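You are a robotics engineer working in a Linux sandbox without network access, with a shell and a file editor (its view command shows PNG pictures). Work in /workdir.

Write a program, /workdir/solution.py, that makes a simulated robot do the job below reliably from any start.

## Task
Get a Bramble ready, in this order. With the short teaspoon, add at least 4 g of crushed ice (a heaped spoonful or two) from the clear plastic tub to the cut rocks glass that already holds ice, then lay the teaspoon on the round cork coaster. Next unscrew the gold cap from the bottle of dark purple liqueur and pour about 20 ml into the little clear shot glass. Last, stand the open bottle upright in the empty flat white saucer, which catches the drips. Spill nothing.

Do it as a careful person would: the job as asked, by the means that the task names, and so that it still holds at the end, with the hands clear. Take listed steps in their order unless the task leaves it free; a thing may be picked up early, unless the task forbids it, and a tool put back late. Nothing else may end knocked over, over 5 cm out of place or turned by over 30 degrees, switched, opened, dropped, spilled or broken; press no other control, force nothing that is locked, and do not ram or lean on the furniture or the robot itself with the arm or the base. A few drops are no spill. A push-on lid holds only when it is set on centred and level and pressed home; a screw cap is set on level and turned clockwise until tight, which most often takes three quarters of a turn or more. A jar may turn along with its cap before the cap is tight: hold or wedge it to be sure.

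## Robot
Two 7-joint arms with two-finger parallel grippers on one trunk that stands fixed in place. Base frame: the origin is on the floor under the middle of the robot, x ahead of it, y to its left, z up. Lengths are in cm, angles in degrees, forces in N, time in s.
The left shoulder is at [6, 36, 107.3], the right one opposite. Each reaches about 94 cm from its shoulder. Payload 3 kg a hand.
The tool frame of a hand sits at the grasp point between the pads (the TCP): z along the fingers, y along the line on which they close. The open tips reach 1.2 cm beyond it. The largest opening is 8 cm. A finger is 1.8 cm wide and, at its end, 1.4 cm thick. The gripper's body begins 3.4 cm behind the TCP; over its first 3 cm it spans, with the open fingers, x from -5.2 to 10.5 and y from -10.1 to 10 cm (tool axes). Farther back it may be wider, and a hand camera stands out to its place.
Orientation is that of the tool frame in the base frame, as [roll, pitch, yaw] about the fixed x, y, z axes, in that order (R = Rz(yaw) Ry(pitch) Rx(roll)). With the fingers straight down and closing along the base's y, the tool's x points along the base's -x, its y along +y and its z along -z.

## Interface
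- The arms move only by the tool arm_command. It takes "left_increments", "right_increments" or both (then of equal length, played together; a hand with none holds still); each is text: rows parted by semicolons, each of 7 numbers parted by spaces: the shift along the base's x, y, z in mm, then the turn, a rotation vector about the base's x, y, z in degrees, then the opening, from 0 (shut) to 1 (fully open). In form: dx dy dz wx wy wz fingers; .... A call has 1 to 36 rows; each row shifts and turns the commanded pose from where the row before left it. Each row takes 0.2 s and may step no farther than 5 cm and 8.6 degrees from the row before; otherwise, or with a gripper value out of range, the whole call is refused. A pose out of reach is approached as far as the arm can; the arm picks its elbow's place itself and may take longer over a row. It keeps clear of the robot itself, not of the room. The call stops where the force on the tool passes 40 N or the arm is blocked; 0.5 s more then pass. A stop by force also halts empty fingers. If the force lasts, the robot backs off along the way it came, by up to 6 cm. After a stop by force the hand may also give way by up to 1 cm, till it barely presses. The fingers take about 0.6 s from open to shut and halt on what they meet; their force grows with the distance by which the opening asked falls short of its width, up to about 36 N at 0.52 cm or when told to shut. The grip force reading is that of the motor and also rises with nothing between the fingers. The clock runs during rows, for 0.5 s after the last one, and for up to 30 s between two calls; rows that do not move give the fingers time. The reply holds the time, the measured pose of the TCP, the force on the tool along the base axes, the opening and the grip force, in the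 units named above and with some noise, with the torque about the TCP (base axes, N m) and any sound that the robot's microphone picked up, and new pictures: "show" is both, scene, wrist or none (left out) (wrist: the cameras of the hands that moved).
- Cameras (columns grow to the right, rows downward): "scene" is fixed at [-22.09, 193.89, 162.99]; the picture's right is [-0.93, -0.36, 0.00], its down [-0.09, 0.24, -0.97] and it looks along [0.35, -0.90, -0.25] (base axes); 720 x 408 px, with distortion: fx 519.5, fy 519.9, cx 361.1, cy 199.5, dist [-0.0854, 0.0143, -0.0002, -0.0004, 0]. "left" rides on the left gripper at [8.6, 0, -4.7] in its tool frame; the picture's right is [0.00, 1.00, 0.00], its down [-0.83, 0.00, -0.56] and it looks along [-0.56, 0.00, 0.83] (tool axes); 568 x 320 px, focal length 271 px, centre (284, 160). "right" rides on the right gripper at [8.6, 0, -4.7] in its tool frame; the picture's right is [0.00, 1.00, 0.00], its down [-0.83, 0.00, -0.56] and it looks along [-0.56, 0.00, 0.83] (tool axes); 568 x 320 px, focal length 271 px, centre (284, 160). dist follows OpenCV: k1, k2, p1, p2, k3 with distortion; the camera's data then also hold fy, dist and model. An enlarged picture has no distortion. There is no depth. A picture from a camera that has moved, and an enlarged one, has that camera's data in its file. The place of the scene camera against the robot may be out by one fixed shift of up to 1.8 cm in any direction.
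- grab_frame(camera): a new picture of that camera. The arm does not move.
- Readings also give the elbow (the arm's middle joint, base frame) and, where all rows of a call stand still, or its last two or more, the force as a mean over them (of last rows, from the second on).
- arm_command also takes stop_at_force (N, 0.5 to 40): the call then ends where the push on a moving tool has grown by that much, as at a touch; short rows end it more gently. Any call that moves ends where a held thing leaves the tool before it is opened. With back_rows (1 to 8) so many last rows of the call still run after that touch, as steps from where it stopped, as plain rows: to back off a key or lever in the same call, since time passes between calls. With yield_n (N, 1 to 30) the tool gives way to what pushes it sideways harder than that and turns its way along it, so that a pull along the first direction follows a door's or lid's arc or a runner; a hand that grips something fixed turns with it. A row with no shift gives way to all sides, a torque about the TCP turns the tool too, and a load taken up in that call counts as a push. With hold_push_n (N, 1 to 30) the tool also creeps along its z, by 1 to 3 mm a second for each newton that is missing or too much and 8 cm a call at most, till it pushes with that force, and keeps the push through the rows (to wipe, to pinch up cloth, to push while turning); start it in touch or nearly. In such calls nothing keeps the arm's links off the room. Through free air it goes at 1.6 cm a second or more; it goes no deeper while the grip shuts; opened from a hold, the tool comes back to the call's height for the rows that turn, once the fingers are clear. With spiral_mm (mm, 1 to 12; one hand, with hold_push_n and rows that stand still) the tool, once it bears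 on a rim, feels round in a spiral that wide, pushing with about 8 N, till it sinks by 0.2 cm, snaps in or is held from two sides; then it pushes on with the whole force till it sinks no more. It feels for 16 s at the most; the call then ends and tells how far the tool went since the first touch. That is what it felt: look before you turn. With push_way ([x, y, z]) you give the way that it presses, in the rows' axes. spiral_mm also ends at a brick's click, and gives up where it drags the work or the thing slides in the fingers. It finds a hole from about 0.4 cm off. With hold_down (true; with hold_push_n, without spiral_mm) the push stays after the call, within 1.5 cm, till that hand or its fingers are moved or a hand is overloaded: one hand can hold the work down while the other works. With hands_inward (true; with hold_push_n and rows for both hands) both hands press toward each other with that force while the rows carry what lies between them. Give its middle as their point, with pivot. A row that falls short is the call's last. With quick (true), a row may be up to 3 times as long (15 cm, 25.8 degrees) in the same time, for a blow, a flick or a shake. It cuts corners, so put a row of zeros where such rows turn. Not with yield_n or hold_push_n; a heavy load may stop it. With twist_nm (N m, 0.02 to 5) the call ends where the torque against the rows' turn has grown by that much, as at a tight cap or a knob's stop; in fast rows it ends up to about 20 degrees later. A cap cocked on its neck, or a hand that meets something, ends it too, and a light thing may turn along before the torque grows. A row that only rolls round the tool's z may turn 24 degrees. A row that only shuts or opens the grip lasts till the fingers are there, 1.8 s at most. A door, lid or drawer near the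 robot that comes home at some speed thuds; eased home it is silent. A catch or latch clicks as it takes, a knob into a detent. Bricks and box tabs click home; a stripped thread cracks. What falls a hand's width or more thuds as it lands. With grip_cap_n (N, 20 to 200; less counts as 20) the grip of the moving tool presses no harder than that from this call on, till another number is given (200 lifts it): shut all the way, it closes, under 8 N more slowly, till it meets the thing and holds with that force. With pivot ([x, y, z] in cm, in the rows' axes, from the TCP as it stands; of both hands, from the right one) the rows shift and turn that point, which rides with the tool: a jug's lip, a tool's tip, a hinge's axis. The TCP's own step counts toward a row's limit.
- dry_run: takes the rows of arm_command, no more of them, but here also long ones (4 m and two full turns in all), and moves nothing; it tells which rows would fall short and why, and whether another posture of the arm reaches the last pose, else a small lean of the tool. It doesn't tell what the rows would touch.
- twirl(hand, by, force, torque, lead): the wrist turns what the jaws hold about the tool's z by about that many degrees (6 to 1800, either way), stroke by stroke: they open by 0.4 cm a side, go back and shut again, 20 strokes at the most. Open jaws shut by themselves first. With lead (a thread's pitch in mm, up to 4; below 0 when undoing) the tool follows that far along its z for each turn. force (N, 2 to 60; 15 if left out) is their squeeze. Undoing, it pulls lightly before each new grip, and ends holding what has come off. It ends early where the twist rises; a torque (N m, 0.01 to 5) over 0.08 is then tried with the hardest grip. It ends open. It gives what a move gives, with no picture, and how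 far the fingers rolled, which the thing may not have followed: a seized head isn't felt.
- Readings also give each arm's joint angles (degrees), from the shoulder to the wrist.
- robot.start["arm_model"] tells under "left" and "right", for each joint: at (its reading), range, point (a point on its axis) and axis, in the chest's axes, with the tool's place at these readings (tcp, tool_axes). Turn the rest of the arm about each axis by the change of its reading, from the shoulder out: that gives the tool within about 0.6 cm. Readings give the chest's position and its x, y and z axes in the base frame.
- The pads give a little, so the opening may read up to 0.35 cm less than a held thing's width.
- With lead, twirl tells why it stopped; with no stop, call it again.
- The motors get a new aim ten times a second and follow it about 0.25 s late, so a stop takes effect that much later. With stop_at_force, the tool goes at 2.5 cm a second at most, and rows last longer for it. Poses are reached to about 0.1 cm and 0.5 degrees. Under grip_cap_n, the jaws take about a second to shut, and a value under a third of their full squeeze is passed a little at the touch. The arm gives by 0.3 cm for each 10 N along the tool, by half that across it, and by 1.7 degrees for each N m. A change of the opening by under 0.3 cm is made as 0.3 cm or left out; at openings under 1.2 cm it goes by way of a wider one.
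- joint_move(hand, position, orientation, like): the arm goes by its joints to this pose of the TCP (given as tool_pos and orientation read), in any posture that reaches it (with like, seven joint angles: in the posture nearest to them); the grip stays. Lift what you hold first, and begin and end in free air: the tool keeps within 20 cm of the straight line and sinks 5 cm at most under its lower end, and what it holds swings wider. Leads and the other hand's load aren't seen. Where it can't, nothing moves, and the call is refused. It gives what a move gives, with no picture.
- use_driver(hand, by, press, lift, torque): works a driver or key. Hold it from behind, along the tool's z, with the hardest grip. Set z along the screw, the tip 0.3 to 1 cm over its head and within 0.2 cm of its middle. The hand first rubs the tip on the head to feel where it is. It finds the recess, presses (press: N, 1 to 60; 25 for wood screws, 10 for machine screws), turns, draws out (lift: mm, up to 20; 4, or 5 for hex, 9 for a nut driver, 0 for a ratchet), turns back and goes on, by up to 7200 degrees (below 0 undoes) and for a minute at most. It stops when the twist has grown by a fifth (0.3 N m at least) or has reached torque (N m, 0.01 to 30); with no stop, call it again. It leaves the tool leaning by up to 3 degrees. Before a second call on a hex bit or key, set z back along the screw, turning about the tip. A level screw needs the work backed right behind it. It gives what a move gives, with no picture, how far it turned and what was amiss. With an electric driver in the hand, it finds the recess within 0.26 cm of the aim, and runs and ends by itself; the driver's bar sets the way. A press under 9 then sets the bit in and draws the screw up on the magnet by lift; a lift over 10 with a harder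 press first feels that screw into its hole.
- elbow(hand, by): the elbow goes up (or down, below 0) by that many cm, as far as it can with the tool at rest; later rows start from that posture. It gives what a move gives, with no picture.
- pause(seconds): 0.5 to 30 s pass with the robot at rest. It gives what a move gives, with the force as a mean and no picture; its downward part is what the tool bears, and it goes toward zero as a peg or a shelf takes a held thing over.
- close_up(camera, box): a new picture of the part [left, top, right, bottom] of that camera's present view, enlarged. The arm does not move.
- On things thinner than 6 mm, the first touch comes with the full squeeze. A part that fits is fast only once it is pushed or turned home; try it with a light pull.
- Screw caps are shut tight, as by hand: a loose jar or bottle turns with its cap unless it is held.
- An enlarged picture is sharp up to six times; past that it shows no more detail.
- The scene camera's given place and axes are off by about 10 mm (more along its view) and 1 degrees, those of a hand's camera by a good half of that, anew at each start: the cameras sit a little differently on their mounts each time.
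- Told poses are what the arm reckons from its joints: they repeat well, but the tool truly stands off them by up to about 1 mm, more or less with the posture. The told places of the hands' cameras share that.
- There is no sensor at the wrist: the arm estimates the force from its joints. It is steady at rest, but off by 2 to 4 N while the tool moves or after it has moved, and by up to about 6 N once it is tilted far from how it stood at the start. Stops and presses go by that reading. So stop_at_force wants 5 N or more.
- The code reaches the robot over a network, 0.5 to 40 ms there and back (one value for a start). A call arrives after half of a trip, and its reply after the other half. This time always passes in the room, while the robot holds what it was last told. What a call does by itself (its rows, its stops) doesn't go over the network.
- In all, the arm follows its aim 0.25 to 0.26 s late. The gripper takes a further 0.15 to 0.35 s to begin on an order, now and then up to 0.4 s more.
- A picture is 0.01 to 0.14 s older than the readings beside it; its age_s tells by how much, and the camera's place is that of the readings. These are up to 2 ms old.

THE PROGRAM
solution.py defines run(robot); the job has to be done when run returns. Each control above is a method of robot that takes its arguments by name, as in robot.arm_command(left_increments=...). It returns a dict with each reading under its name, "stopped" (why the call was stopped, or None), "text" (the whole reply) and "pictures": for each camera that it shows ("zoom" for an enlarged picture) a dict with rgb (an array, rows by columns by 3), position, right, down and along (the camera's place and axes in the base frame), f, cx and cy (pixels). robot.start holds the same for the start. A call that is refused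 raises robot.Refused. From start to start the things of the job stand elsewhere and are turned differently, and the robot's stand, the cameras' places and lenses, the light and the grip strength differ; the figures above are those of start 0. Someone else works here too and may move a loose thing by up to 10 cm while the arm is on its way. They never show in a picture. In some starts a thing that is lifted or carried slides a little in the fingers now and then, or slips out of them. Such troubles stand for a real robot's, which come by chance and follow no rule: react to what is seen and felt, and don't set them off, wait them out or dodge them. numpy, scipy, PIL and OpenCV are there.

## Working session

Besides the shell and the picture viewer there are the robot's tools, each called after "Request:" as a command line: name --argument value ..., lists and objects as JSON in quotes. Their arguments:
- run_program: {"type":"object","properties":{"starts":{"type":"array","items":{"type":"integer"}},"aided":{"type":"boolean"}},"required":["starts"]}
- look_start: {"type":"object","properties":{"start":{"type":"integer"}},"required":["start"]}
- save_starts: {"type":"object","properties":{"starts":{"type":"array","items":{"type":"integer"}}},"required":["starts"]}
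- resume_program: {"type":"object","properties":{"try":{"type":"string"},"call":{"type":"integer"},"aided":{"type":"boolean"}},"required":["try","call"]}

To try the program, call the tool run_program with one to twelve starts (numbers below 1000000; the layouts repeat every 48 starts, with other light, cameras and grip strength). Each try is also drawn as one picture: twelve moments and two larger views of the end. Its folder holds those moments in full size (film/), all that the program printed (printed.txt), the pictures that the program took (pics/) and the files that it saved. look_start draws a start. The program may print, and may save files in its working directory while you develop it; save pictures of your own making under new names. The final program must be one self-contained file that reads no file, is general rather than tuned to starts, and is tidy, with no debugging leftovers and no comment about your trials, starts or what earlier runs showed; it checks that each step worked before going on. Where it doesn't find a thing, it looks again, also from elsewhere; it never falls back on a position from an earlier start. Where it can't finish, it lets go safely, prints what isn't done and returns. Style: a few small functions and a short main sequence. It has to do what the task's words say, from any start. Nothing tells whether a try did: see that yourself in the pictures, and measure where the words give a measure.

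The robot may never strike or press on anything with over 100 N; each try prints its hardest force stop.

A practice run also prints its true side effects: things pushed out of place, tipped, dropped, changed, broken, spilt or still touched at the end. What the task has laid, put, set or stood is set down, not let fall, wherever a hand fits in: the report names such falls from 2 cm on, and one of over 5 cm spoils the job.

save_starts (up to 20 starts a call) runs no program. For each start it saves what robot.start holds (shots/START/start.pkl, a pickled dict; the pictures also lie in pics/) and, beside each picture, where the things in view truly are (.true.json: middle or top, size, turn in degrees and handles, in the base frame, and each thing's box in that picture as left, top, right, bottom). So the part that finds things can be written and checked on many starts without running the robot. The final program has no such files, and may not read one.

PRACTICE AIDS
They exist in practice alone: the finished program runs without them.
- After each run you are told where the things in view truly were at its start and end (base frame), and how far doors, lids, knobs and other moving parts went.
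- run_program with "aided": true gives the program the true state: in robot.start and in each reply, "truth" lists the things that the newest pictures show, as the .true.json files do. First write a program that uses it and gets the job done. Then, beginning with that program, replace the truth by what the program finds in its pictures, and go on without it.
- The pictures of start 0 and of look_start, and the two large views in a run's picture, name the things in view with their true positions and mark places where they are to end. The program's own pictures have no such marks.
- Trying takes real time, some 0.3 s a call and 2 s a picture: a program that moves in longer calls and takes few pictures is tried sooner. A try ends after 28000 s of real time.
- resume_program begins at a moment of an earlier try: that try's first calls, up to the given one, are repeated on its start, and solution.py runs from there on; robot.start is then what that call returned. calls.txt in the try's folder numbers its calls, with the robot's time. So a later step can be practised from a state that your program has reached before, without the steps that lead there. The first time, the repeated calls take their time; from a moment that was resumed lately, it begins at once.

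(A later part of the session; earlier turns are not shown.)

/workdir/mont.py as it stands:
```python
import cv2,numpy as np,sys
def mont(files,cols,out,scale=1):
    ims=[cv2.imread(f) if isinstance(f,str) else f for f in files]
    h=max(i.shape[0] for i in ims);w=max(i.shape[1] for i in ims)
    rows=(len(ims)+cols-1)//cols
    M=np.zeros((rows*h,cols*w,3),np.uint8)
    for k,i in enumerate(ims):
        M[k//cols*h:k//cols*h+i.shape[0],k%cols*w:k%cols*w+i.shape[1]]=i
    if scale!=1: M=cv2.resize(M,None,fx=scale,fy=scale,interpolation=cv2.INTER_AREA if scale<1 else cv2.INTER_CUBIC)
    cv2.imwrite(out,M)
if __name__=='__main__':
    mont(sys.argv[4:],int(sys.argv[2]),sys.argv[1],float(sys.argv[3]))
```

View /workdir/v/m1.png

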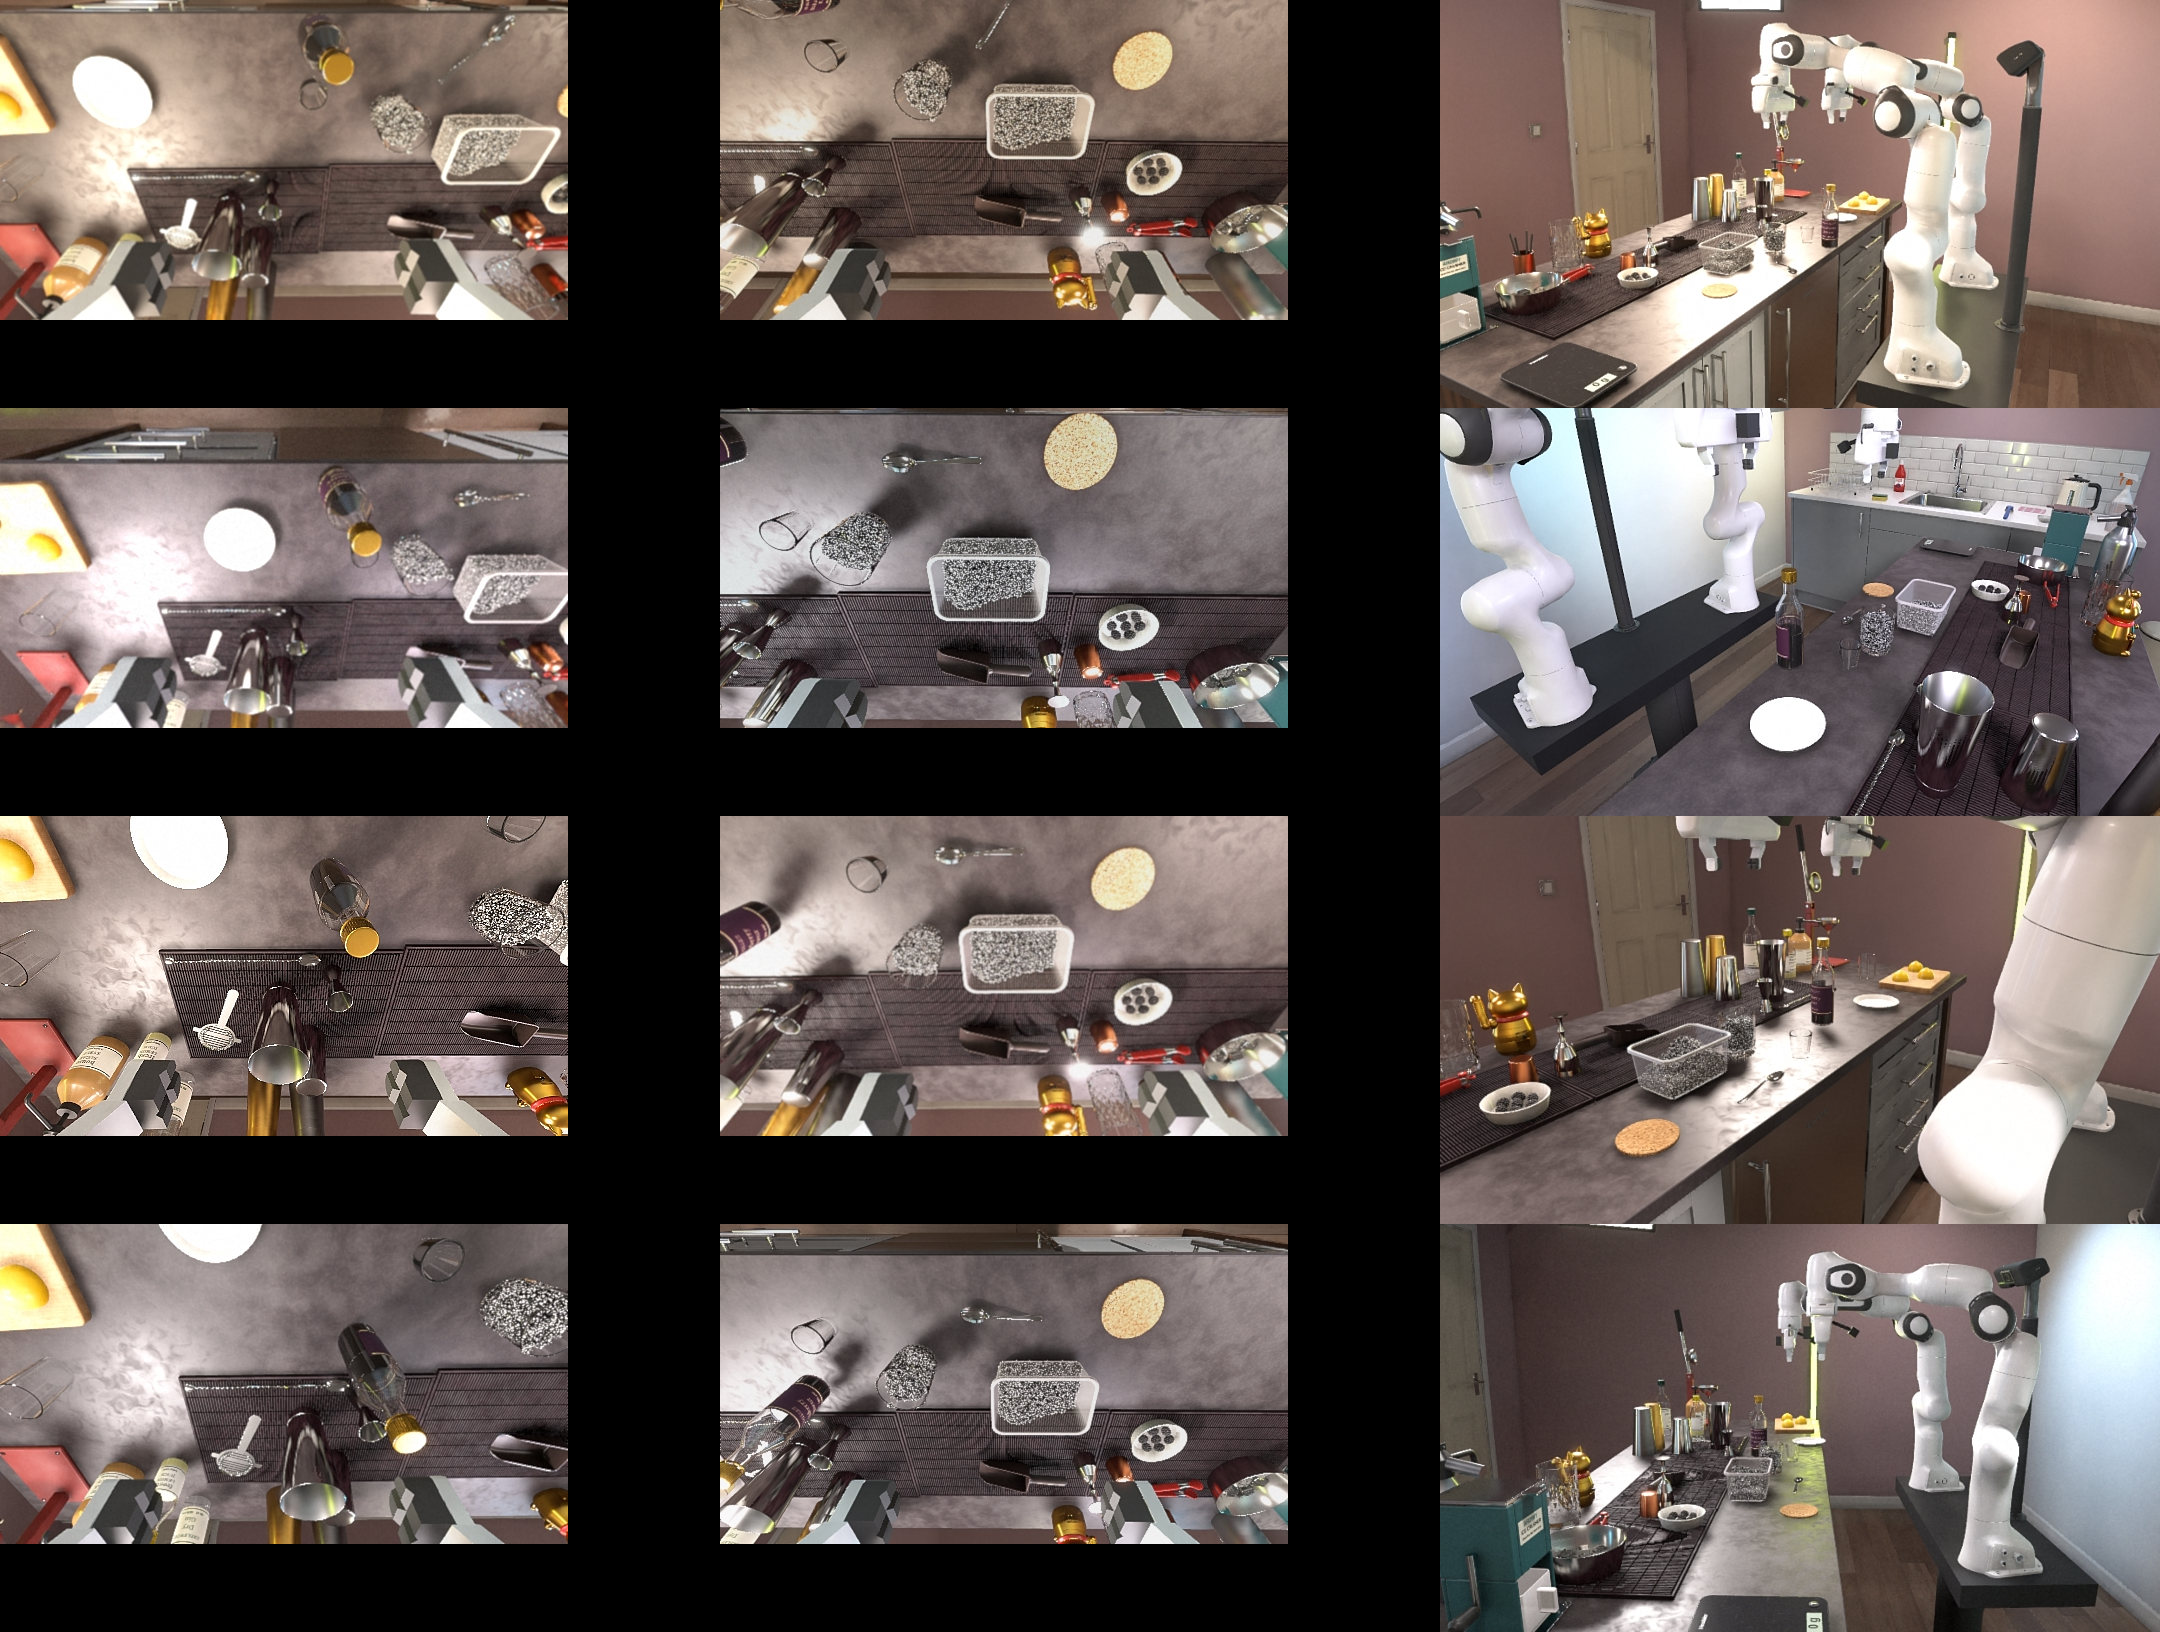

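```bash
cd /workdir; cat > lay2.py <<'E'
import json,pickle,glob,sys,cv2,numpy as np
from mont import mont
ims=[]
def things(s):
    th={}
    for c in ['scene','left','right']:
        for t in json.load(open(f'shots/{s}/pics/000_{c}.true.json'))['things']: th[t['name']]=t
    return th
if __name__=='__main__':
  for s in range(32):
    th=things(s)
    st=pickle.load(open(f'shots/{s}/start.pkl','rb'))
    im=np.full((240,400,3),255,np.uint8)
    P=lambda x,y:(int(200-y*2.2),int(230-x*2.2))
    for n,t in th.items():
        x,y,z=t['centre']; 
        col={'teaspoon':(0,0,0),'ice tub':(255,0,0),'cut rocks glass':(255,150,0),'spare coaster':(0,120,200),'blackberry liqueur bottle':(150,0,150),'shot glass':(0,170,0),'lemon slice dish':(150,150,150)}.get(n,(0,0,255))
        if n in('teaspoon','ice tub','bar spoon'):
            a=np.radians(t['yaw']);u=np.array([np.cos(a),np.sin(a)]);v=np.array([-u[1],u[0]])
            pts=[P(*(np.array([x,y])+i*u*t['size'][0]/2+j*v*t['size'][1]/2)) for i,j in[(1,1),(1,-1),(-1,-1),(-1,1)]]
            cv2.polylines(im,[np.array(pts)],True,col,1)
            if n=='teaspoon': cv2.circle(im,P(*(np.array([x,y])+5*u)),4,col,-1)
        else: cv2.circle(im,P(x,y),int(t['size'][0]*1.1),col,2)
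    for y in(36,-36): cv2.circle(im,P(6,y),6,(0,0,0),2)
    for h in('left','right'): cv2.drawMarker(im,P(*st[h+'_tool_pos'][:2]),(0,0,0),cv2.MARKER_CROSS,6)
    cv2.putText(im,str(s)+' z%.0f'%th['ice tub']['foot_top_z'][0],(5,20),0,.6,(0,0,0),2); cv2.rectangle(im,(0,0),(399,239),(0,0,0))
    ims.append(im)
  mont(ims,5,'v/m1.png')
E
python3 lay2.py; python3 mont.py v/m2.png 3 0.9 $(for s in 8; do echo shots/$s/pics/000_right.png shots/$s/pics/000_left.png shots/$s/pics/000_scene.png; done)
```

```text
(no output)
```

View /workdir/v/m1.png

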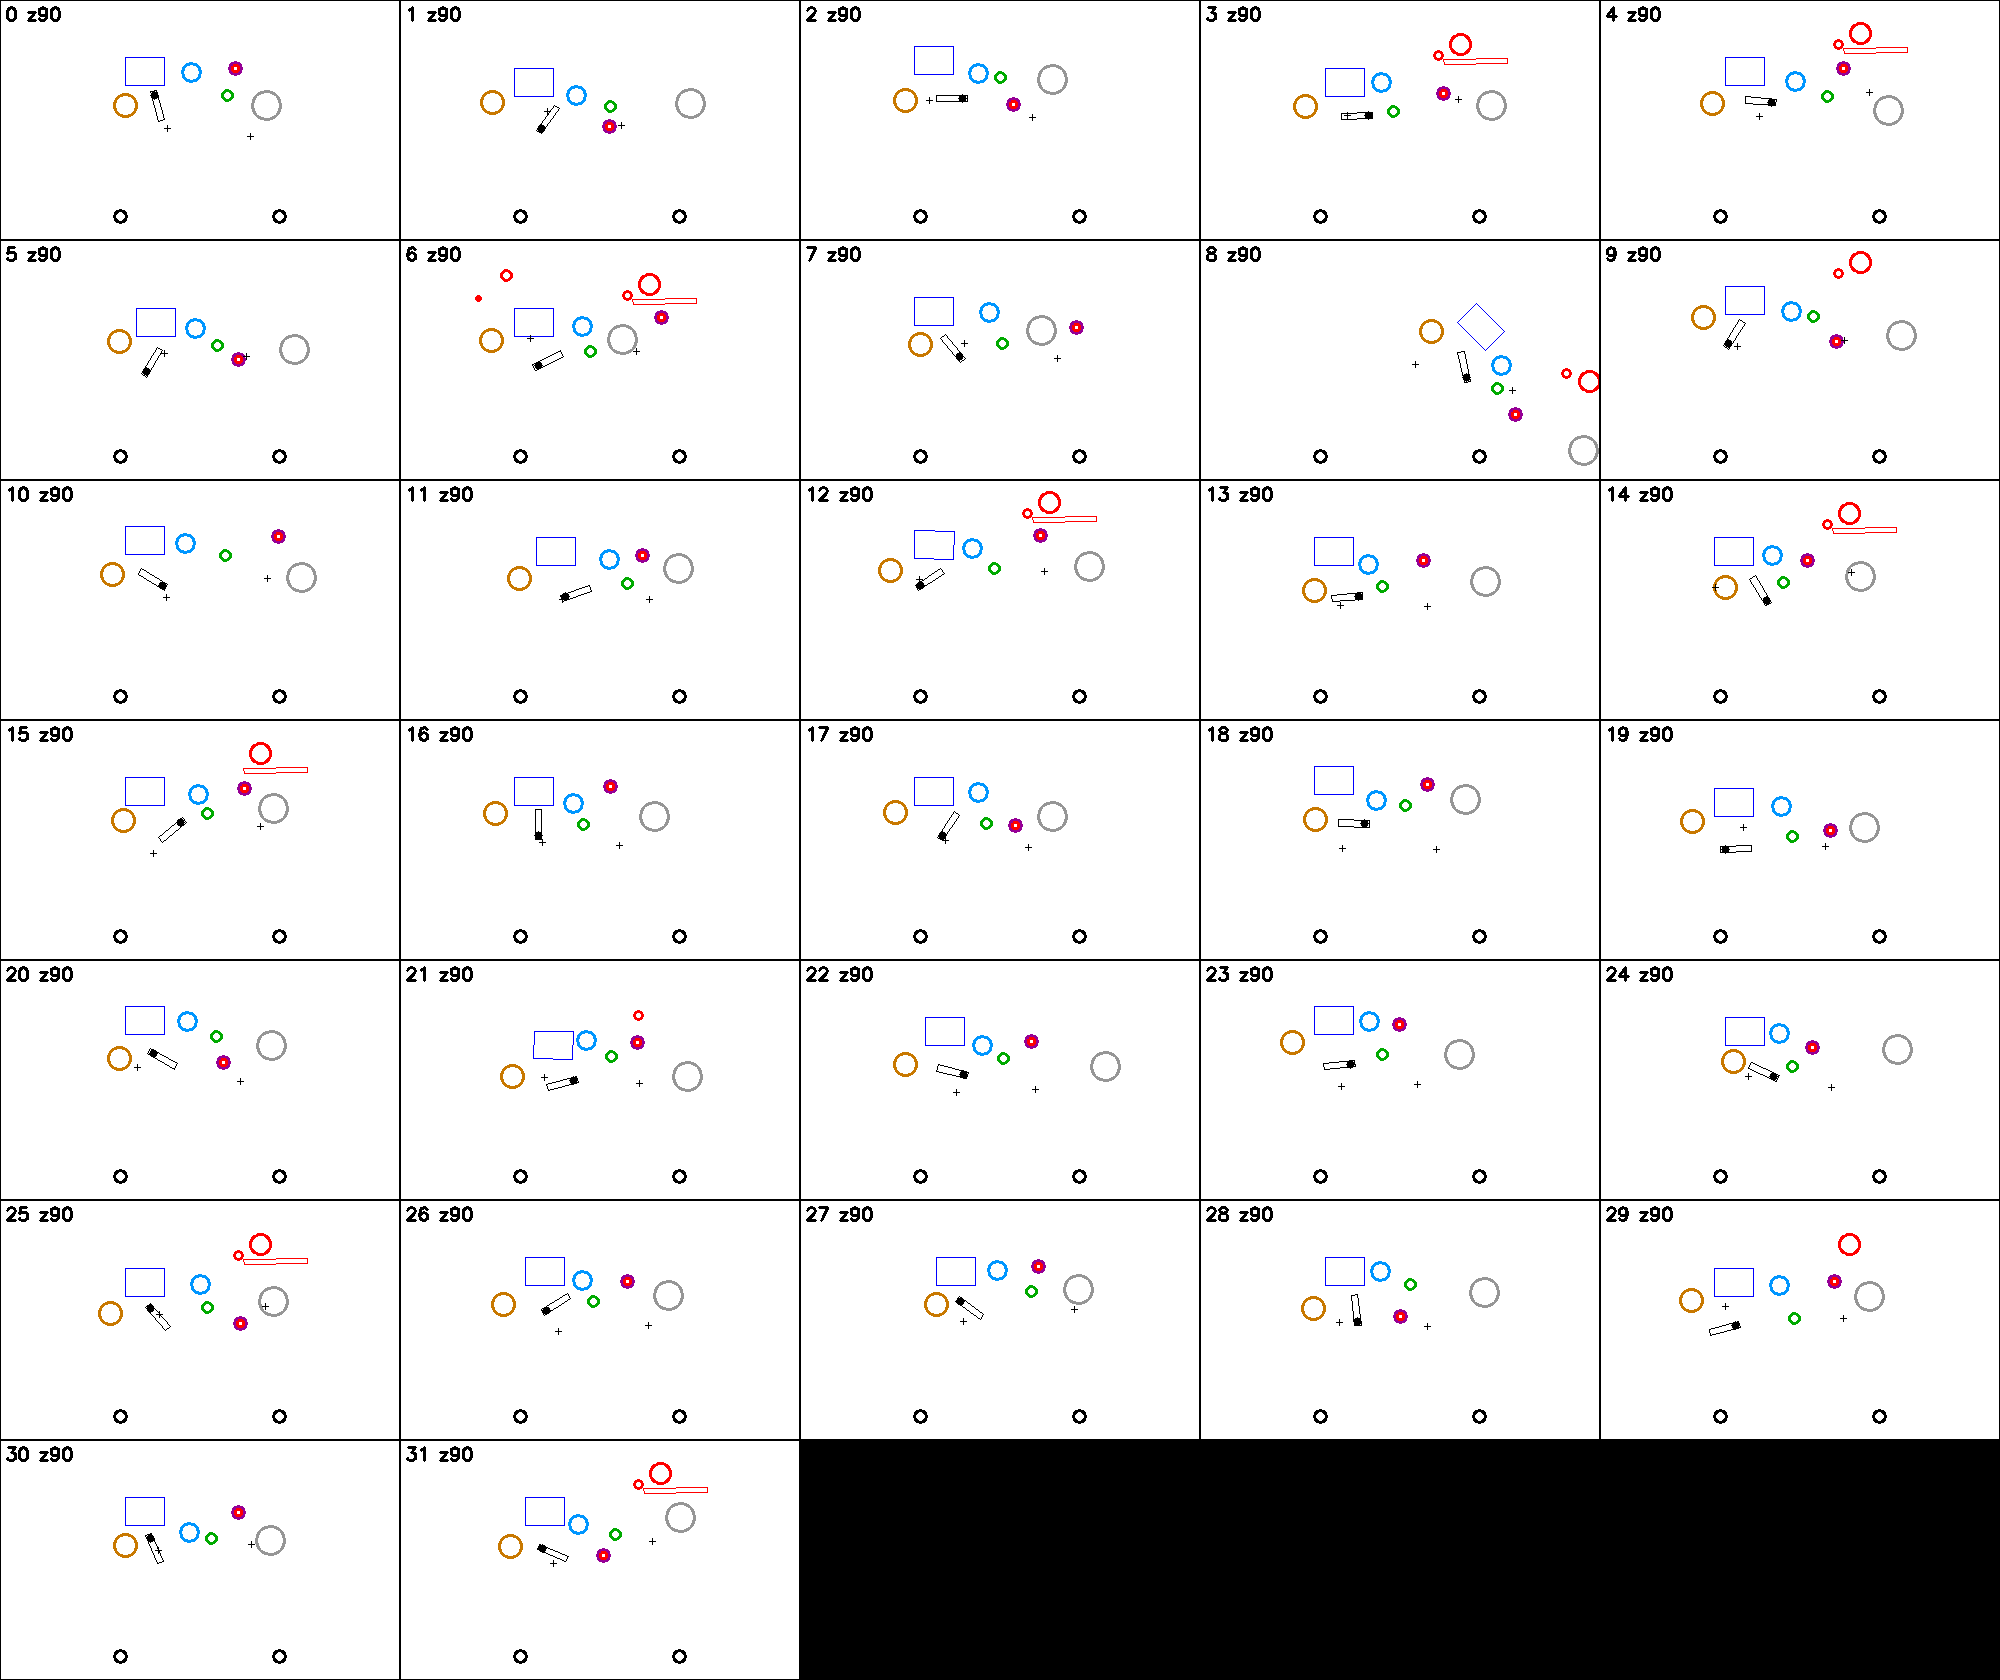

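View /workdir/v/m2.png

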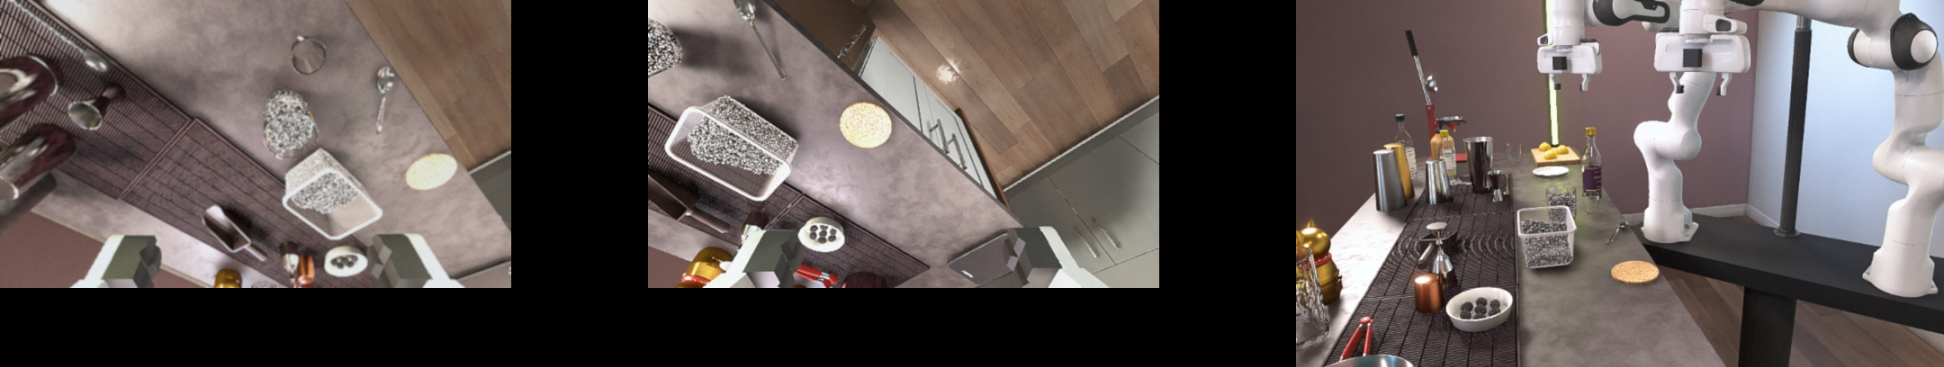

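```bash
cd /workdir; mkdir -p dev; cat > dev/base0.py <<'E'
import numpy as np, cv2, pickle
from scipy.spatial.transform import Rotation as Rot

class Rig:
    def __init__(s, robot):
        s.robot = robot; s.r = robot.start; s.open = {h: min(1, s.r[h+'_width']/8) for h in ('left','right')}
    def pose(s, h):
        return np.array(s.r[h+'_tool_pos'], float), Rot.from_euler('xyz', s.r[h+'_orientation'], degrees=True).as_matrix()
    def rows(s, h, way, step=4.0, turn=8.0, opening=None):
        p, R = s.pose(h); rows = []
        o = s.open[h] if opening is None else opening
        for q, Q in way:
            w = Rot.from_matrix(Q @ R.T).as_rotvec(degrees=True); d = np.asarray(q) - p
            n = max(1, int(np.ceil(max(np.linalg.norm(d)/step, np.linalg.norm(w)/turn))))
            rows += [[*(d*10/n), *(w/n), o]]*n
            p, R = np.asarray(q, float), Q
        return rows
    def play(s, h, rows, **kw):
        for i in range(0, len(rows), 36):
            t = '; '.join(' '.join('%.3f' % v for v in r) for r in rows[i:i+36])
            s.r = s.robot.arm_command(**{h+'_increments': t}, **kw)
            s.open[h] = rows[i:i+36][-1][6]
            if s.r['stopped']: print('STOP', s.r['stopped']); break
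        return s.r
    def go(s, h, p, R=None, step=4.0, turn=8.0, opening=None, **kw):
        if R is None: R = s.pose(h)[1]
        s.play(h, s.rows(h, [(p, R)], step, turn, opening), **kw)
        e = np.linalg.norm(s.pose(h)[0]-p); a = np.degrees(Rot.from_matrix(R@s.pose(h)[1].T).magnitude())
        print('go', h, np.round(p,1), 'err %.2f %.1f' % (e, a), s.r[h+'_joint angles'], 't', s.r['time'], 'F', s.r[h+'_contact_force'])
        return s.r
    def grip(s, h, o, **kw):
        return s.play(h, [[0]*6+[o]], **kw)

def frame(yaw, pitch=0., roll=0.):
    """yaw: heading of tool -x (camera's forward); pitch: fingers swing forward from straight down."""
    return (Rot.from_euler('z', yaw, degrees=True) * Rot.from_euler('y', -pitch, degrees=True)).as_matrix() @ np.diag([-1., 1, -1]) @ Rot.from_euler('z', roll, degrees=True).as_matrix()

def project(pic, P):
    d = np.asarray(P, float) - pic['position']
    z = d @ pic['along']
    return np.stack([pic['cx'] + pic['f']*(d@pic['right'])/z, pic['cy'] + pic['f']*(d@pic['down'])/z], -1)

def zoom(rig, h, P, size):
    pic = rig.robot.grab_frame(camera=h)['pictures'][h]
    u, v = project(pic, P); r = size*pic['f']/np.linalg.norm(np.array(P)-pic['position'])
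    box = [int(max(0,u-r)), int(max(0,v-r)), int(min(567,u+r)), int(min(319,v+r))]
    z = rig.robot.close_up(camera=h, box=box)
    print('zoom', box, z['pictures']['zoom']['rgb'].shape, z['pictures']['zoom']['f'], z['time'])
    return z['pictures']['zoom']
E
cat > dev/e1.py <<'E'
def run(robot):
    g = Rig(robot)
    print(robot.start['truth'])
    T = {t['name']: t for t in robot.start['truth']}
    sp = np.array(T['teaspoon']['centre']); tub = np.array(T['ice tub']['centre']); rk = np.array(T['cut rocks glass']['centre'])
    bo = np.array(T['blackberry liqueur bottle']['centre']); sh = np.array(T['shot glass']['centre'])
    def look(h, P, dist, yaw, down):
        R = frame(yaw, 90-down-34.2)
        al = R @ np.array([-.562, 0, .827])
        g.go(h, P - al*dist - R@np.array([8.6,0,-4.7]), R)
    look('left', sp, 25, 16, 90); zoom(g, 'left', sp, 8)
    r = robot.grab_frame(camera='left'); print(r['text']); print(r.keys()); print(r['truth'])
    look('left', tub, 28, 0, 90); zoom(g, 'left', tub, 11); zoom(g, 'left', tub, 3)
    look('left', rk, 28, 0, 90); zoom(g, 'left', rk, 6)
    look('left', tub, 32, 0, 25); zoom(g, 'left', tub, 11); zoom(g, 'left', rk, 7)
    look('left', sp, 27, -60, 25); zoom(g, 'left', sp, 8)
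    g.go('left', [45, 30, 125], frame(0))
    look('right', bo, 38, 20, 10); zoom(g, 'right', bo, 13); zoom(g, 'right', bo+[0,0,9], 4); zoom(g, 'right', sh, 4)
    look('right', sh, 25, 20, 35); zoom(g, 'right', sh, 4.5)
    print(g.r['text'])
    print(robot.dry_run(right_increments='300 0 0 0 0 0 1; 300 0 0 0 0 0 1'))
E
cat dev/base0.py dev/e1.py > solution.py
```

```text
(no output)
```

Request:
run_program --starts '[0]' --aided true

```text
start 0: the program crashed; ended at 3 s after 3 calls; force stops 0; side effects: none; picture: runs/003_start0/film.png
truly, at the start (base frame, cm): teaspoon middle [56.4, 19.3, 90.7], turned 16.0 degrees; ice tub middle [72.0, 25.0, 94.3], turned 90.0 degrees; cut rocks glass middle [71.7, 3.7, 94.8], turned -85.0 degrees; spare coaster middle [56.6, 33.9, 90.3], turned 150.0 degrees; blackberry liqueur bottle middle [73.4, -16.3, 101.1], turned -77.0 degrees; shot glass middle [61.2, -12.6, 93.0], turned 30.0 degrees; lemon slice dish middle [56.8, -30.1, 90.9], turned -125.0 degrees; lid middle [73.4, -16.3, 111.6], turned -77.0 degrees
truly, at the end (base frame, cm): teaspoon middle [56.4, 19.3, 90.7], turned 16.0 degrees; ice tub middle [72.0, 25.0, 94.3], turned 90.0 degrees; cut rocks glass middle [71.7, 3.7, 94.8], turned -85.0 degrees; spare coaster middle [56.6, 33.9, 90.3], turned 150.0 degrees; blackberry liqueur bottle middle [73.4, -16.3, 101.1], turned -77.0 degrees; shot glass middle [61.2, -12.6, 93.0], turned 30.0 degrees; lemon slice dish middle [56.8, -30.1, 90.9], turned -125.0 degrees; bar mat middle [93.8, 18.0, 90.5], turned 90.0 degrees; stemmed bell jigger middle [93.5, 37.3, 97.3], turned 90.0 degrees; lid middle [73.4, -16.3, 111.6], turned -77.0 degrees; ice scoop middle [97.3,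 22.8, 93.3], turned -96.0 degrees; berry bowl middle [85.5, 51.5, 92.4], turned 90.0 degrees; blackberry middle [87.9, 50.1, 92.5], turned 39.0 degrees; copper measure middle [95.0, 45.5, 93.8], turned 90.0 degrees
[{'name': 'teaspoon', 'centre': [56.4, 19.3, 90.7], 'size': [14.0, 2.9, 1.4], 'yaw': 16.0, 'tilt': 0, 'foot_top_z': [90.0, 91.4], 'handles': [[54.5, 18.8, 90.7]]}, {'name': 'ice tub', 'centre': [72.0, 25.0, 94.3], 'size': [17.8, 12.6, 8.6], 'yaw': 90.0, 'tilt': 0, 'foot_top_z': [90.0, 98.6]}, {'name': 'cut rocks glass', 'centre': [71.7, 3.7, 94.8], 'size': [8.2, 8.2, 9.6], 'yaw': -85.0, 'tilt': 0, 'foot_top_z': [90.0, 99.6]}, {'name': 'spare coaster', 'centre': [56.6, 33.9, 90.3], 'size': [10.0, 10.0, 0.6], 'yaw': 150.0, 'tilt': 0, 'foot_top_z': [90.0, 90.6]}, {'name': 'blackberry liqueur bottle', 'centre': [73.4, -16.3, 101.1], 'size': [6.0, 6.0, 22.3], 'yaw': -77.0, 'tilt': 0, 'foot_top_z': [90.0, 112.3]}, {'name': 'shot glass', 'centre': [61.2, -12.6, 93.0], 'size': [5.0, 4.9, 6.0], 'yaw': 30.0, 'tilt': 0, 'foot_top_z': [90.0, 96.0]}, {'name': 'lemon slice dish', 'centre': [56.8, -30.1, 90.9], 'size': [13.6, 13.3, 1.8], 'yaw': -125.0, 'tilt': 0, 'foot_top_z': [90.0, 91.8]}, {'name': 'lid', 'centre': [73.4, -16.3, 111.6], 'size': [3.1, 3.1, 2.0], 'yaw': -77.0, 'tilt': 0, 'foot_top_z': [110.6, 112.6]}]
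go left [ 60.7  20.5 107. ] err 0.14 0.1 [9.5, 23.8, 0.7, 84.6, 14.5, 102.4, 25.4] t 2.9 F [-0.3, 1.4, 0.9]
Traceback (most recent call last):
  File "solution.py", line 60, in run
    look('left', sp, 25, 16, 90); zoom(g, 'left', sp, 8)
                                  ~~~~^^^^^^^^^^^^^^^^^^
  File "solution.py", line 48, in zoom
    print('zoom', box, z['pictures']['zoom']['rgb'].shape, z['pictures']['zoom']['f'], z['time'])
                                                                                       ~^^^^^^^^
KeyError: 'time'
```

```bash
cd /workdir; sed -i "s/, z\['time'\])/, z.keys())/" dev/base0.py; cat dev/base0.py dev/e1.py > solution.py; ls runs/*
```

```text
calls.txt
film
film.png
pics
printed.txt
solution.py
```

Request:
run_program --starts '[0]' --aided true

```text
start 0: the program ran to its end; ended at 15 s after 32 calls; force stops 0; side effects: none; picture: runs/004_start0/film.png
truly, at the start (base frame, cm): teaspoon middle [56.4, 19.3, 90.7], turned 16.0 degrees; ice tub middle [72.0, 25.0, 94.3], turned 90.0 degrees; cut rocks glass middle [71.7, 3.7, 94.8], turned -85.0 degrees; spare coaster middle [56.6, 33.9, 90.3], turned 150.0 degrees; blackberry liqueur bottle middle [73.4, -16.3, 101.1], turned -77.0 degrees; shot glass middle [61.2, -12.6, 93.0], turned 30.0 degrees; lemon slice dish middle [56.8, -30.1, 90.9], turned -125.0 degrees; lid middle [73.4, -16.3, 111.6], turned -77.0 degrees
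truly, at the end (base frame, cm): teaspoon middle [56.4, 19.3, 90.7], turned 16.0 degrees; ice tub middle [72.0, 25.0, 94.3], turned 90.0 degrees; cut rocks glass middle [71.7, 3.7, 94.8], turned -85.0 degrees; spare coaster middle [56.6, 33.9, 90.3], turned 150.0 degrees; blackberry liqueur bottle middle [73.4, -16.3, 101.1], turned -77.0 degrees; shot glass middle [61.2, -12.6, 93.0], turned 30.0 degrees; lemon slice dish middle [56.8, -30.1, 90.9], turned -125.0 degrees; lid middle [73.4, -16.3, 111.6], turned -77.0 degrees; spirit measure middle [84.5, -17.5, 95.4], turned 90.0 degrees; bar spoon middle [81.6, -34.5, 91.4], turned 91.0 degrees; steel shaker middle [89.5, -27.5, 99.8], turned 90.0 degrees

left_joint angles: [22.0, -29.3, -9.8, 120.9, -4.8, 88.1, 13.8]
left_elbow: [-1.21, 40.4, 138.79]
right_tool_pos: [51.07, -16.28, 105.94]
right_orientation: [-179.6, 20.6, -160.0]
right_contact_force: [0.1, -0.2, 0.5]
right_ft_torque: [-0.15, -0.22, -0.05]
right_width: 8.0
right_grip_force: 0.1
right_joint angles: [13.3, -17.3, 10.8, 145.9, 2.6, 30.6, 2.2]
right_elbow: [4.01, -34.9, 139.89]
right joints allow a turn about the tool's z of: [160.0, -250.0]
chest position: [-0.02, -0.03, 107.3]
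chest axes: [[1.0, 0.0001, 0.0001], [-0.0001, 1.0, 0.0002], [-0.0001, -0.0002, 1.0]]
{'stopped': None, 'text': 'right hand would fall short: row 2 (row 2: the arm is stretched; short by 21.4 cm and 0.0 degrees; no clear posture reaches the last pose from here)', 'right hand would fall short': 'row 2 (row 2: the arm is stretched; short by 21.4 cm and 0.0 degrees; no clear posture reaches the last pose from here)', 'truth': [{'name': 'teaspoon', 'centre': [56.4, 19.3, 90.7], 'size': [14.0, 2.9, 1.4], 'yaw': 16.0, 'tilt': 0, 'foot_top_z': [90.0, 91.4], 'handles': [[54.5, 18.8, 90.7]]}, {'name': 'ice tub', 'centre': [72.0, 25.0, 94.3], 'size': [17.8, 12.6, 8.6], 'yaw': 90.0, 'tilt': 0, 'foot_top_z': [90.0, 98.6]}, {'name': 'cut rocks glass', 'centre': [71.7, 3.7, 94.8], 'size': [8.2, 8.2, 9.6], 'yaw': -85.0, 'tilt': 0, 'foot_top_z': [90.0, 99.6]}, {'name': 'spare coaster', 'centre': [56.6, 33.9, 90.3], 'size': [10.0, 10.0, 0.6], 'yaw': 150.0, 'tilt': 0, 'foot_top_z': [90.0, 90.6]}, {'name': 'blackberry liqueur bottle', 'centre': [73.4, -16.3, 101.1], 'size': [6.0, 6.0, 22.3], 'yaw': -77.0, 'tilt': 0, 'foot_top_z': [90.0, 112.3]}, {'name': 'shot glass', 'centre': [61.2, -12.6, 93.0], 'size': [5.0, 4.9, 6.0], 'yaw': 30.0, 'tilt': 0, 'foot_top_z': [90.0, 96.0]}, {'name': 'lemon slice dish', 'centre': [56.8, -30.1, 90.9], 'size': [13.6, 13.3, 1.8], 'yaw': -125.0, 'tilt': 0, 'foot_top_z': [90.0, 91.8]}, {'name': 'lid', 'centre': [73.4, -16.3, 111.6], 'size': [3.1, 3.1, 2.0], 'yaw': -77.0, 'tilt': 0, 'foot_top_z': [110.6, 112.6]}, {'name': 'spirit measure', 'centre': [84.5, -17.5, 95.4], 'size': [4.4, 4.2, 8.8], 'yaw': 90.0, 'tilt': 0, 'foot_top_z': [91.0, 99.8]}, {'name': 'bar spoon', 'centre': [81.6, -34.5, 91.4], 'size': [29.0, 2.4, 0.7], 'yaw': 91.0, 'tilt': 0, 'foot_top_z': [91.0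, 91.7], 'handles': [[81.7, -38.8, 91.3]]}, {'name': 'steel shaker', 'centre': [89.5, -27.5, 99.8], 'size': [9.2, 9.2, 17.6], 'yaw': 90.0, 'tilt': 0, 'foot_top_z': [91.0, 108.6]}], 'pictures': {}}
```

```bash
cd /workdir; ls runs/004_start0/pics runs/004_start0/film | tr '\n' ' '; grep -v "^\[{\|^{'" runs/004_start0/printed.txt | cut -c1-220; head -12 runs/004_start0/calls.txt | cut -c1-200; python3 mont.py v/m1.png 3 0.8 runs/004_start0/pics/*zoom*.png
```

```text
runs/004_start0/film: 00_0s.png 01_0s.png 02_7s.png 03_7s.png 04_7s.png 05_7s.png 06_14s.png 07_14s.png 08_14s.png 09_14s.png 10_15s.png 11_15s.png  runs/004_start0/pics: 000_left.json 000_left.png 000_right.json 000_right.png 000_scene.json 000_scene.png 002_left.json 002_left.png 003_zoom.json 003_zoom.png 004_left.json 004_left.png 006_left.json 006_left.png 007_zoom.json 007_zoom.png 008_left.json 008_left.png 009_zoom.json 009_zoom.png 011_left.json 011_left.png 012_zoom.json 012_zoom.png 015_left.json 015_left.png 016_zoom.json 016_zoom.png 017_left.json 017_left.png 018_zoom.json 018_zoom.png 020_left.json 020_left.png 021_zoom.json 021_zoom.png 025_right.json 025_right.png 026_zoom.json 026_zoom.png 027_right.json 027_right.png 028_zoom.json 028_zoom.png 029_right.json 029_right.png 030_zoom.json 030_zoom.png 032_right.json 032_right.png 033_zoom.json 033_zoom.png go left [ 60.7  20.5 107. ] err 0.14 0.3 [9.5, 23.8, 0.7, 84.7, 14.7, 102.4, 25.5] t 2.1 F [-0.1, 2.6, 1.4]
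zoom [197, 73, 370, 246] (320, 568, 3) 501.6 dict_keys(['stopped', 'text', '1.85 times; it has an f, cx and cy of its own', 'truth', 'pictures'])
taken
dict_keys(['stopped', 'text', 'taken', 'truth', 'pictures'])
go left [ 76.5  25.  113.6] err 8.85 8.2 [7.1, 54.5, 2.9, 28.2, 9.7, 129.7, 21.7] t 3.5 F [-0.4, 0.3, 0.3]
zoom [188, 134, 416, 319] (320, 568, 3) 469.1 dict_keys(['stopped', 'text', '1.73 times; it has an f, cx and cy of its own', 'truth', 'pictures'])
zoom [271, 217, 333, 279] (320, 568, 3) 1399.7 dict_keys(['stopped', 'text', '5.16 times; it has an f, cx and cy of its own', 'truth', 'pictures'])
go left [ 76.2   3.7 114.1] err 20.67 7.7 [7.3, 56.5, 3.2, 24.6, 9.5, 131.3, 21.8] t 4.3 F [-0.6, 0.7, 0.7]
zoom [17, 164, 121, 268] (320, 568, 3) 834.5 dict_keys(['stopped', 'text', '3.08 times; it has an f, cx and cy of its own', 'truth', 'pictures'])
go left [ 52.8  25.  108.2] err 0.11 0.3 [8.7, -23.2, 4.6, 152.3, -13.9, 21.2, 25.2] t 7.0 F [0.8, 0.6, 0.5]
zoom [190, 65, 376, 252] (320, 568, 3) 464.1 dict_keys(['stopped', 'text', '1.71 times; it has an f, cx and cy of its own', 'truth', 'pictures'])
zoom [50, 111, 149, 211] (320, 568, 3) 867.8 dict_keys(['stopped', 'text', '3.20 times; it has an f, cx and cy of its own', 'truth', 'pictures'])
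go left [ 49.1  32.  102.5] err 0.13 0.3 [48.3, -33.9, -51.5, 156.0, 1.7, 30.9, -63.2] t 9.2 F [-0.3, 0.4, 0.1]
zoom [204, 79, 365, 240] (320, 568, 3) 539.0 dict_keys(['stopped', 'text', '1.99 times; it has an f, cx and cy of its own', 'truth', 'pictures'])
go left [ 45  30 125] err 0.07 0.4 [21.9, -29.4, -9.8, 121.0, -4.8, 88.0, 14.0] t 11.5 F [-1.0, 1.3, -0.7]
go right [ 47.  -25.9 110.6] err 0.08 0.1 [19.8, -39.1, -5.7, 168.5, 8.3, 5.0, -14.0] t 13.6 F [3.0, -0.1, -0.1]
zoom [192, 66, 377, 252] (320, 568, 3) 466.6 dict_keys(['stopped', 'text', '1.72 times; it has an f, cx and cy of its own', 'truth', 'pictures'])
zoom [256, 196, 314, 254] (320, 568, 3) 1496.3 dict_keys(['stopped', 'text', '5.52 times; it has an f, cx and cy of its own', 'truth', 'pictures'])
zoom [321, 35, 389, 103] (320, 568, 3) 1276.2 dict_keys(['stopped', 'text', '4.71 times; it has an f, cx and cy of its own', 'truth', 'pictures'])
go right [ 51.1 -16.3 106. ] err 0.06 0.4 [13.3, -17.3, 10.8, 145.9, 2.6, 30.6, 2.2] t 15.0 F [0.1, -0.2, 0.5]
zoom [235, 110, 333, 208] (320, 568, 3) 885.6 dict_keys(['stopped', 'text', '3.27 times; it has an f, cx and cy of its own', 'truth', 'pictures'])
time: 15.0
left_tool_pos: [45.02, 29.94, 125.07]
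left_orientation: [-180.0, 0.0, -179.8]
left_contact_force: [-0.3, -0.4, 0.9]
left_ft_torque: [0.16, 0.09, 0.03]
left_width: 8.0
left_grip_force: 0.1
left_joint angles: [22.0, -29.3, -9.8, 120.9, -4.8, 88.1, 13.8]
left_elbow: [-1.21, 40.4, 138.79]
right_tool_pos: [51.07, -16.28, 105.94]
right_orientation: [-179.6, 20.6, -160.0]
right_contact_force: [0.1, -0.2, 0.5]
right_ft_torque: [-0.15, -0.22, -0.05]
right_width: 8.0
right_grip_force: 0.1
right_joint angles: [13.3, -17.3, 10.8, 145.9, 2.6, 30.6, 2.2]
right_elbow: [4.01, -34.9, 139.89]
right joints allow a turn about the tool's z of: [160.0, -250.0]
chest position: [-0.02, -0.03, 107.3]
chest axes: [[1.0, 0.0001, 0.0001], [-0.0001, 1.0, 0.0002], [-0.0001, -0.0002, 1.0]]
1 2.1 s arm_command
2 2.1 s grab_frame
3 2.2 s close_up
4 2.2 s grab_frame
5 3.5 s arm_command
6 3.5 s grab_frame
7 3.5 s close_up
8 3.5 s grab_frame
9 3.5 s close_up
10 4.3 s arm_command
11 4.3 s grab_frame
12 4.3 s close_up
```

View /workdir/v/m1.png

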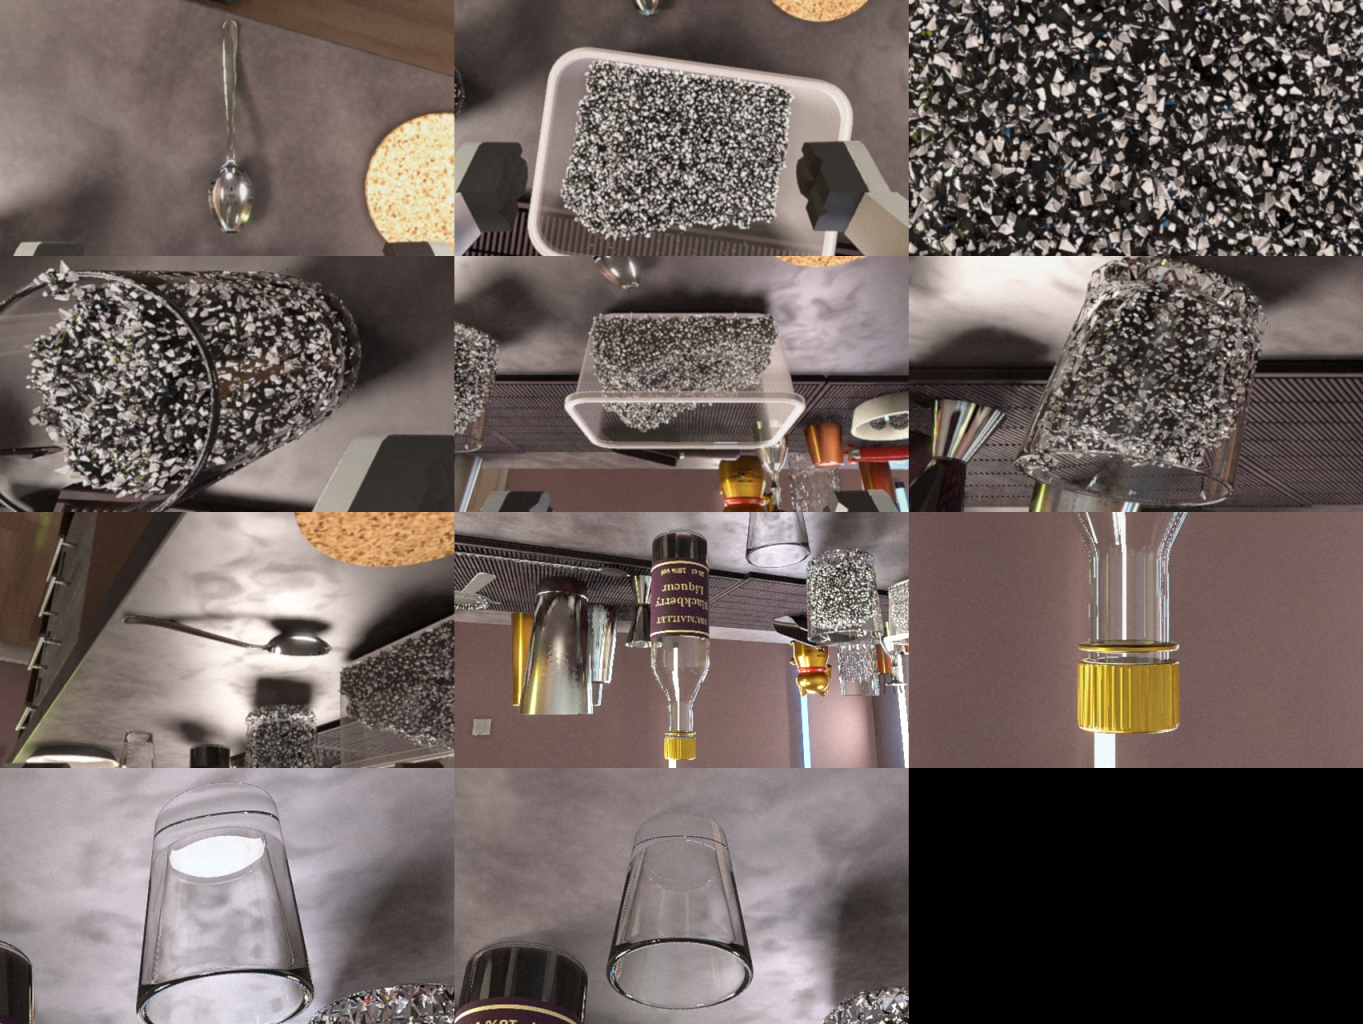

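```bash
cd /workdir; python3 - <<'E'
import cv2
from mont import mont
p='runs/004_start0/pics/'
ims=[cv2.resize(cv2.imread(p+f+'_zoom.png')[::-1,::-1],None,fx=1.7,fy=1.7,interpolation=cv2.INTER_CUBIC) for f in ['003','021','026','016']]
mont(ims,2,'v/m1.png')
E
```

```text
(no output)
```

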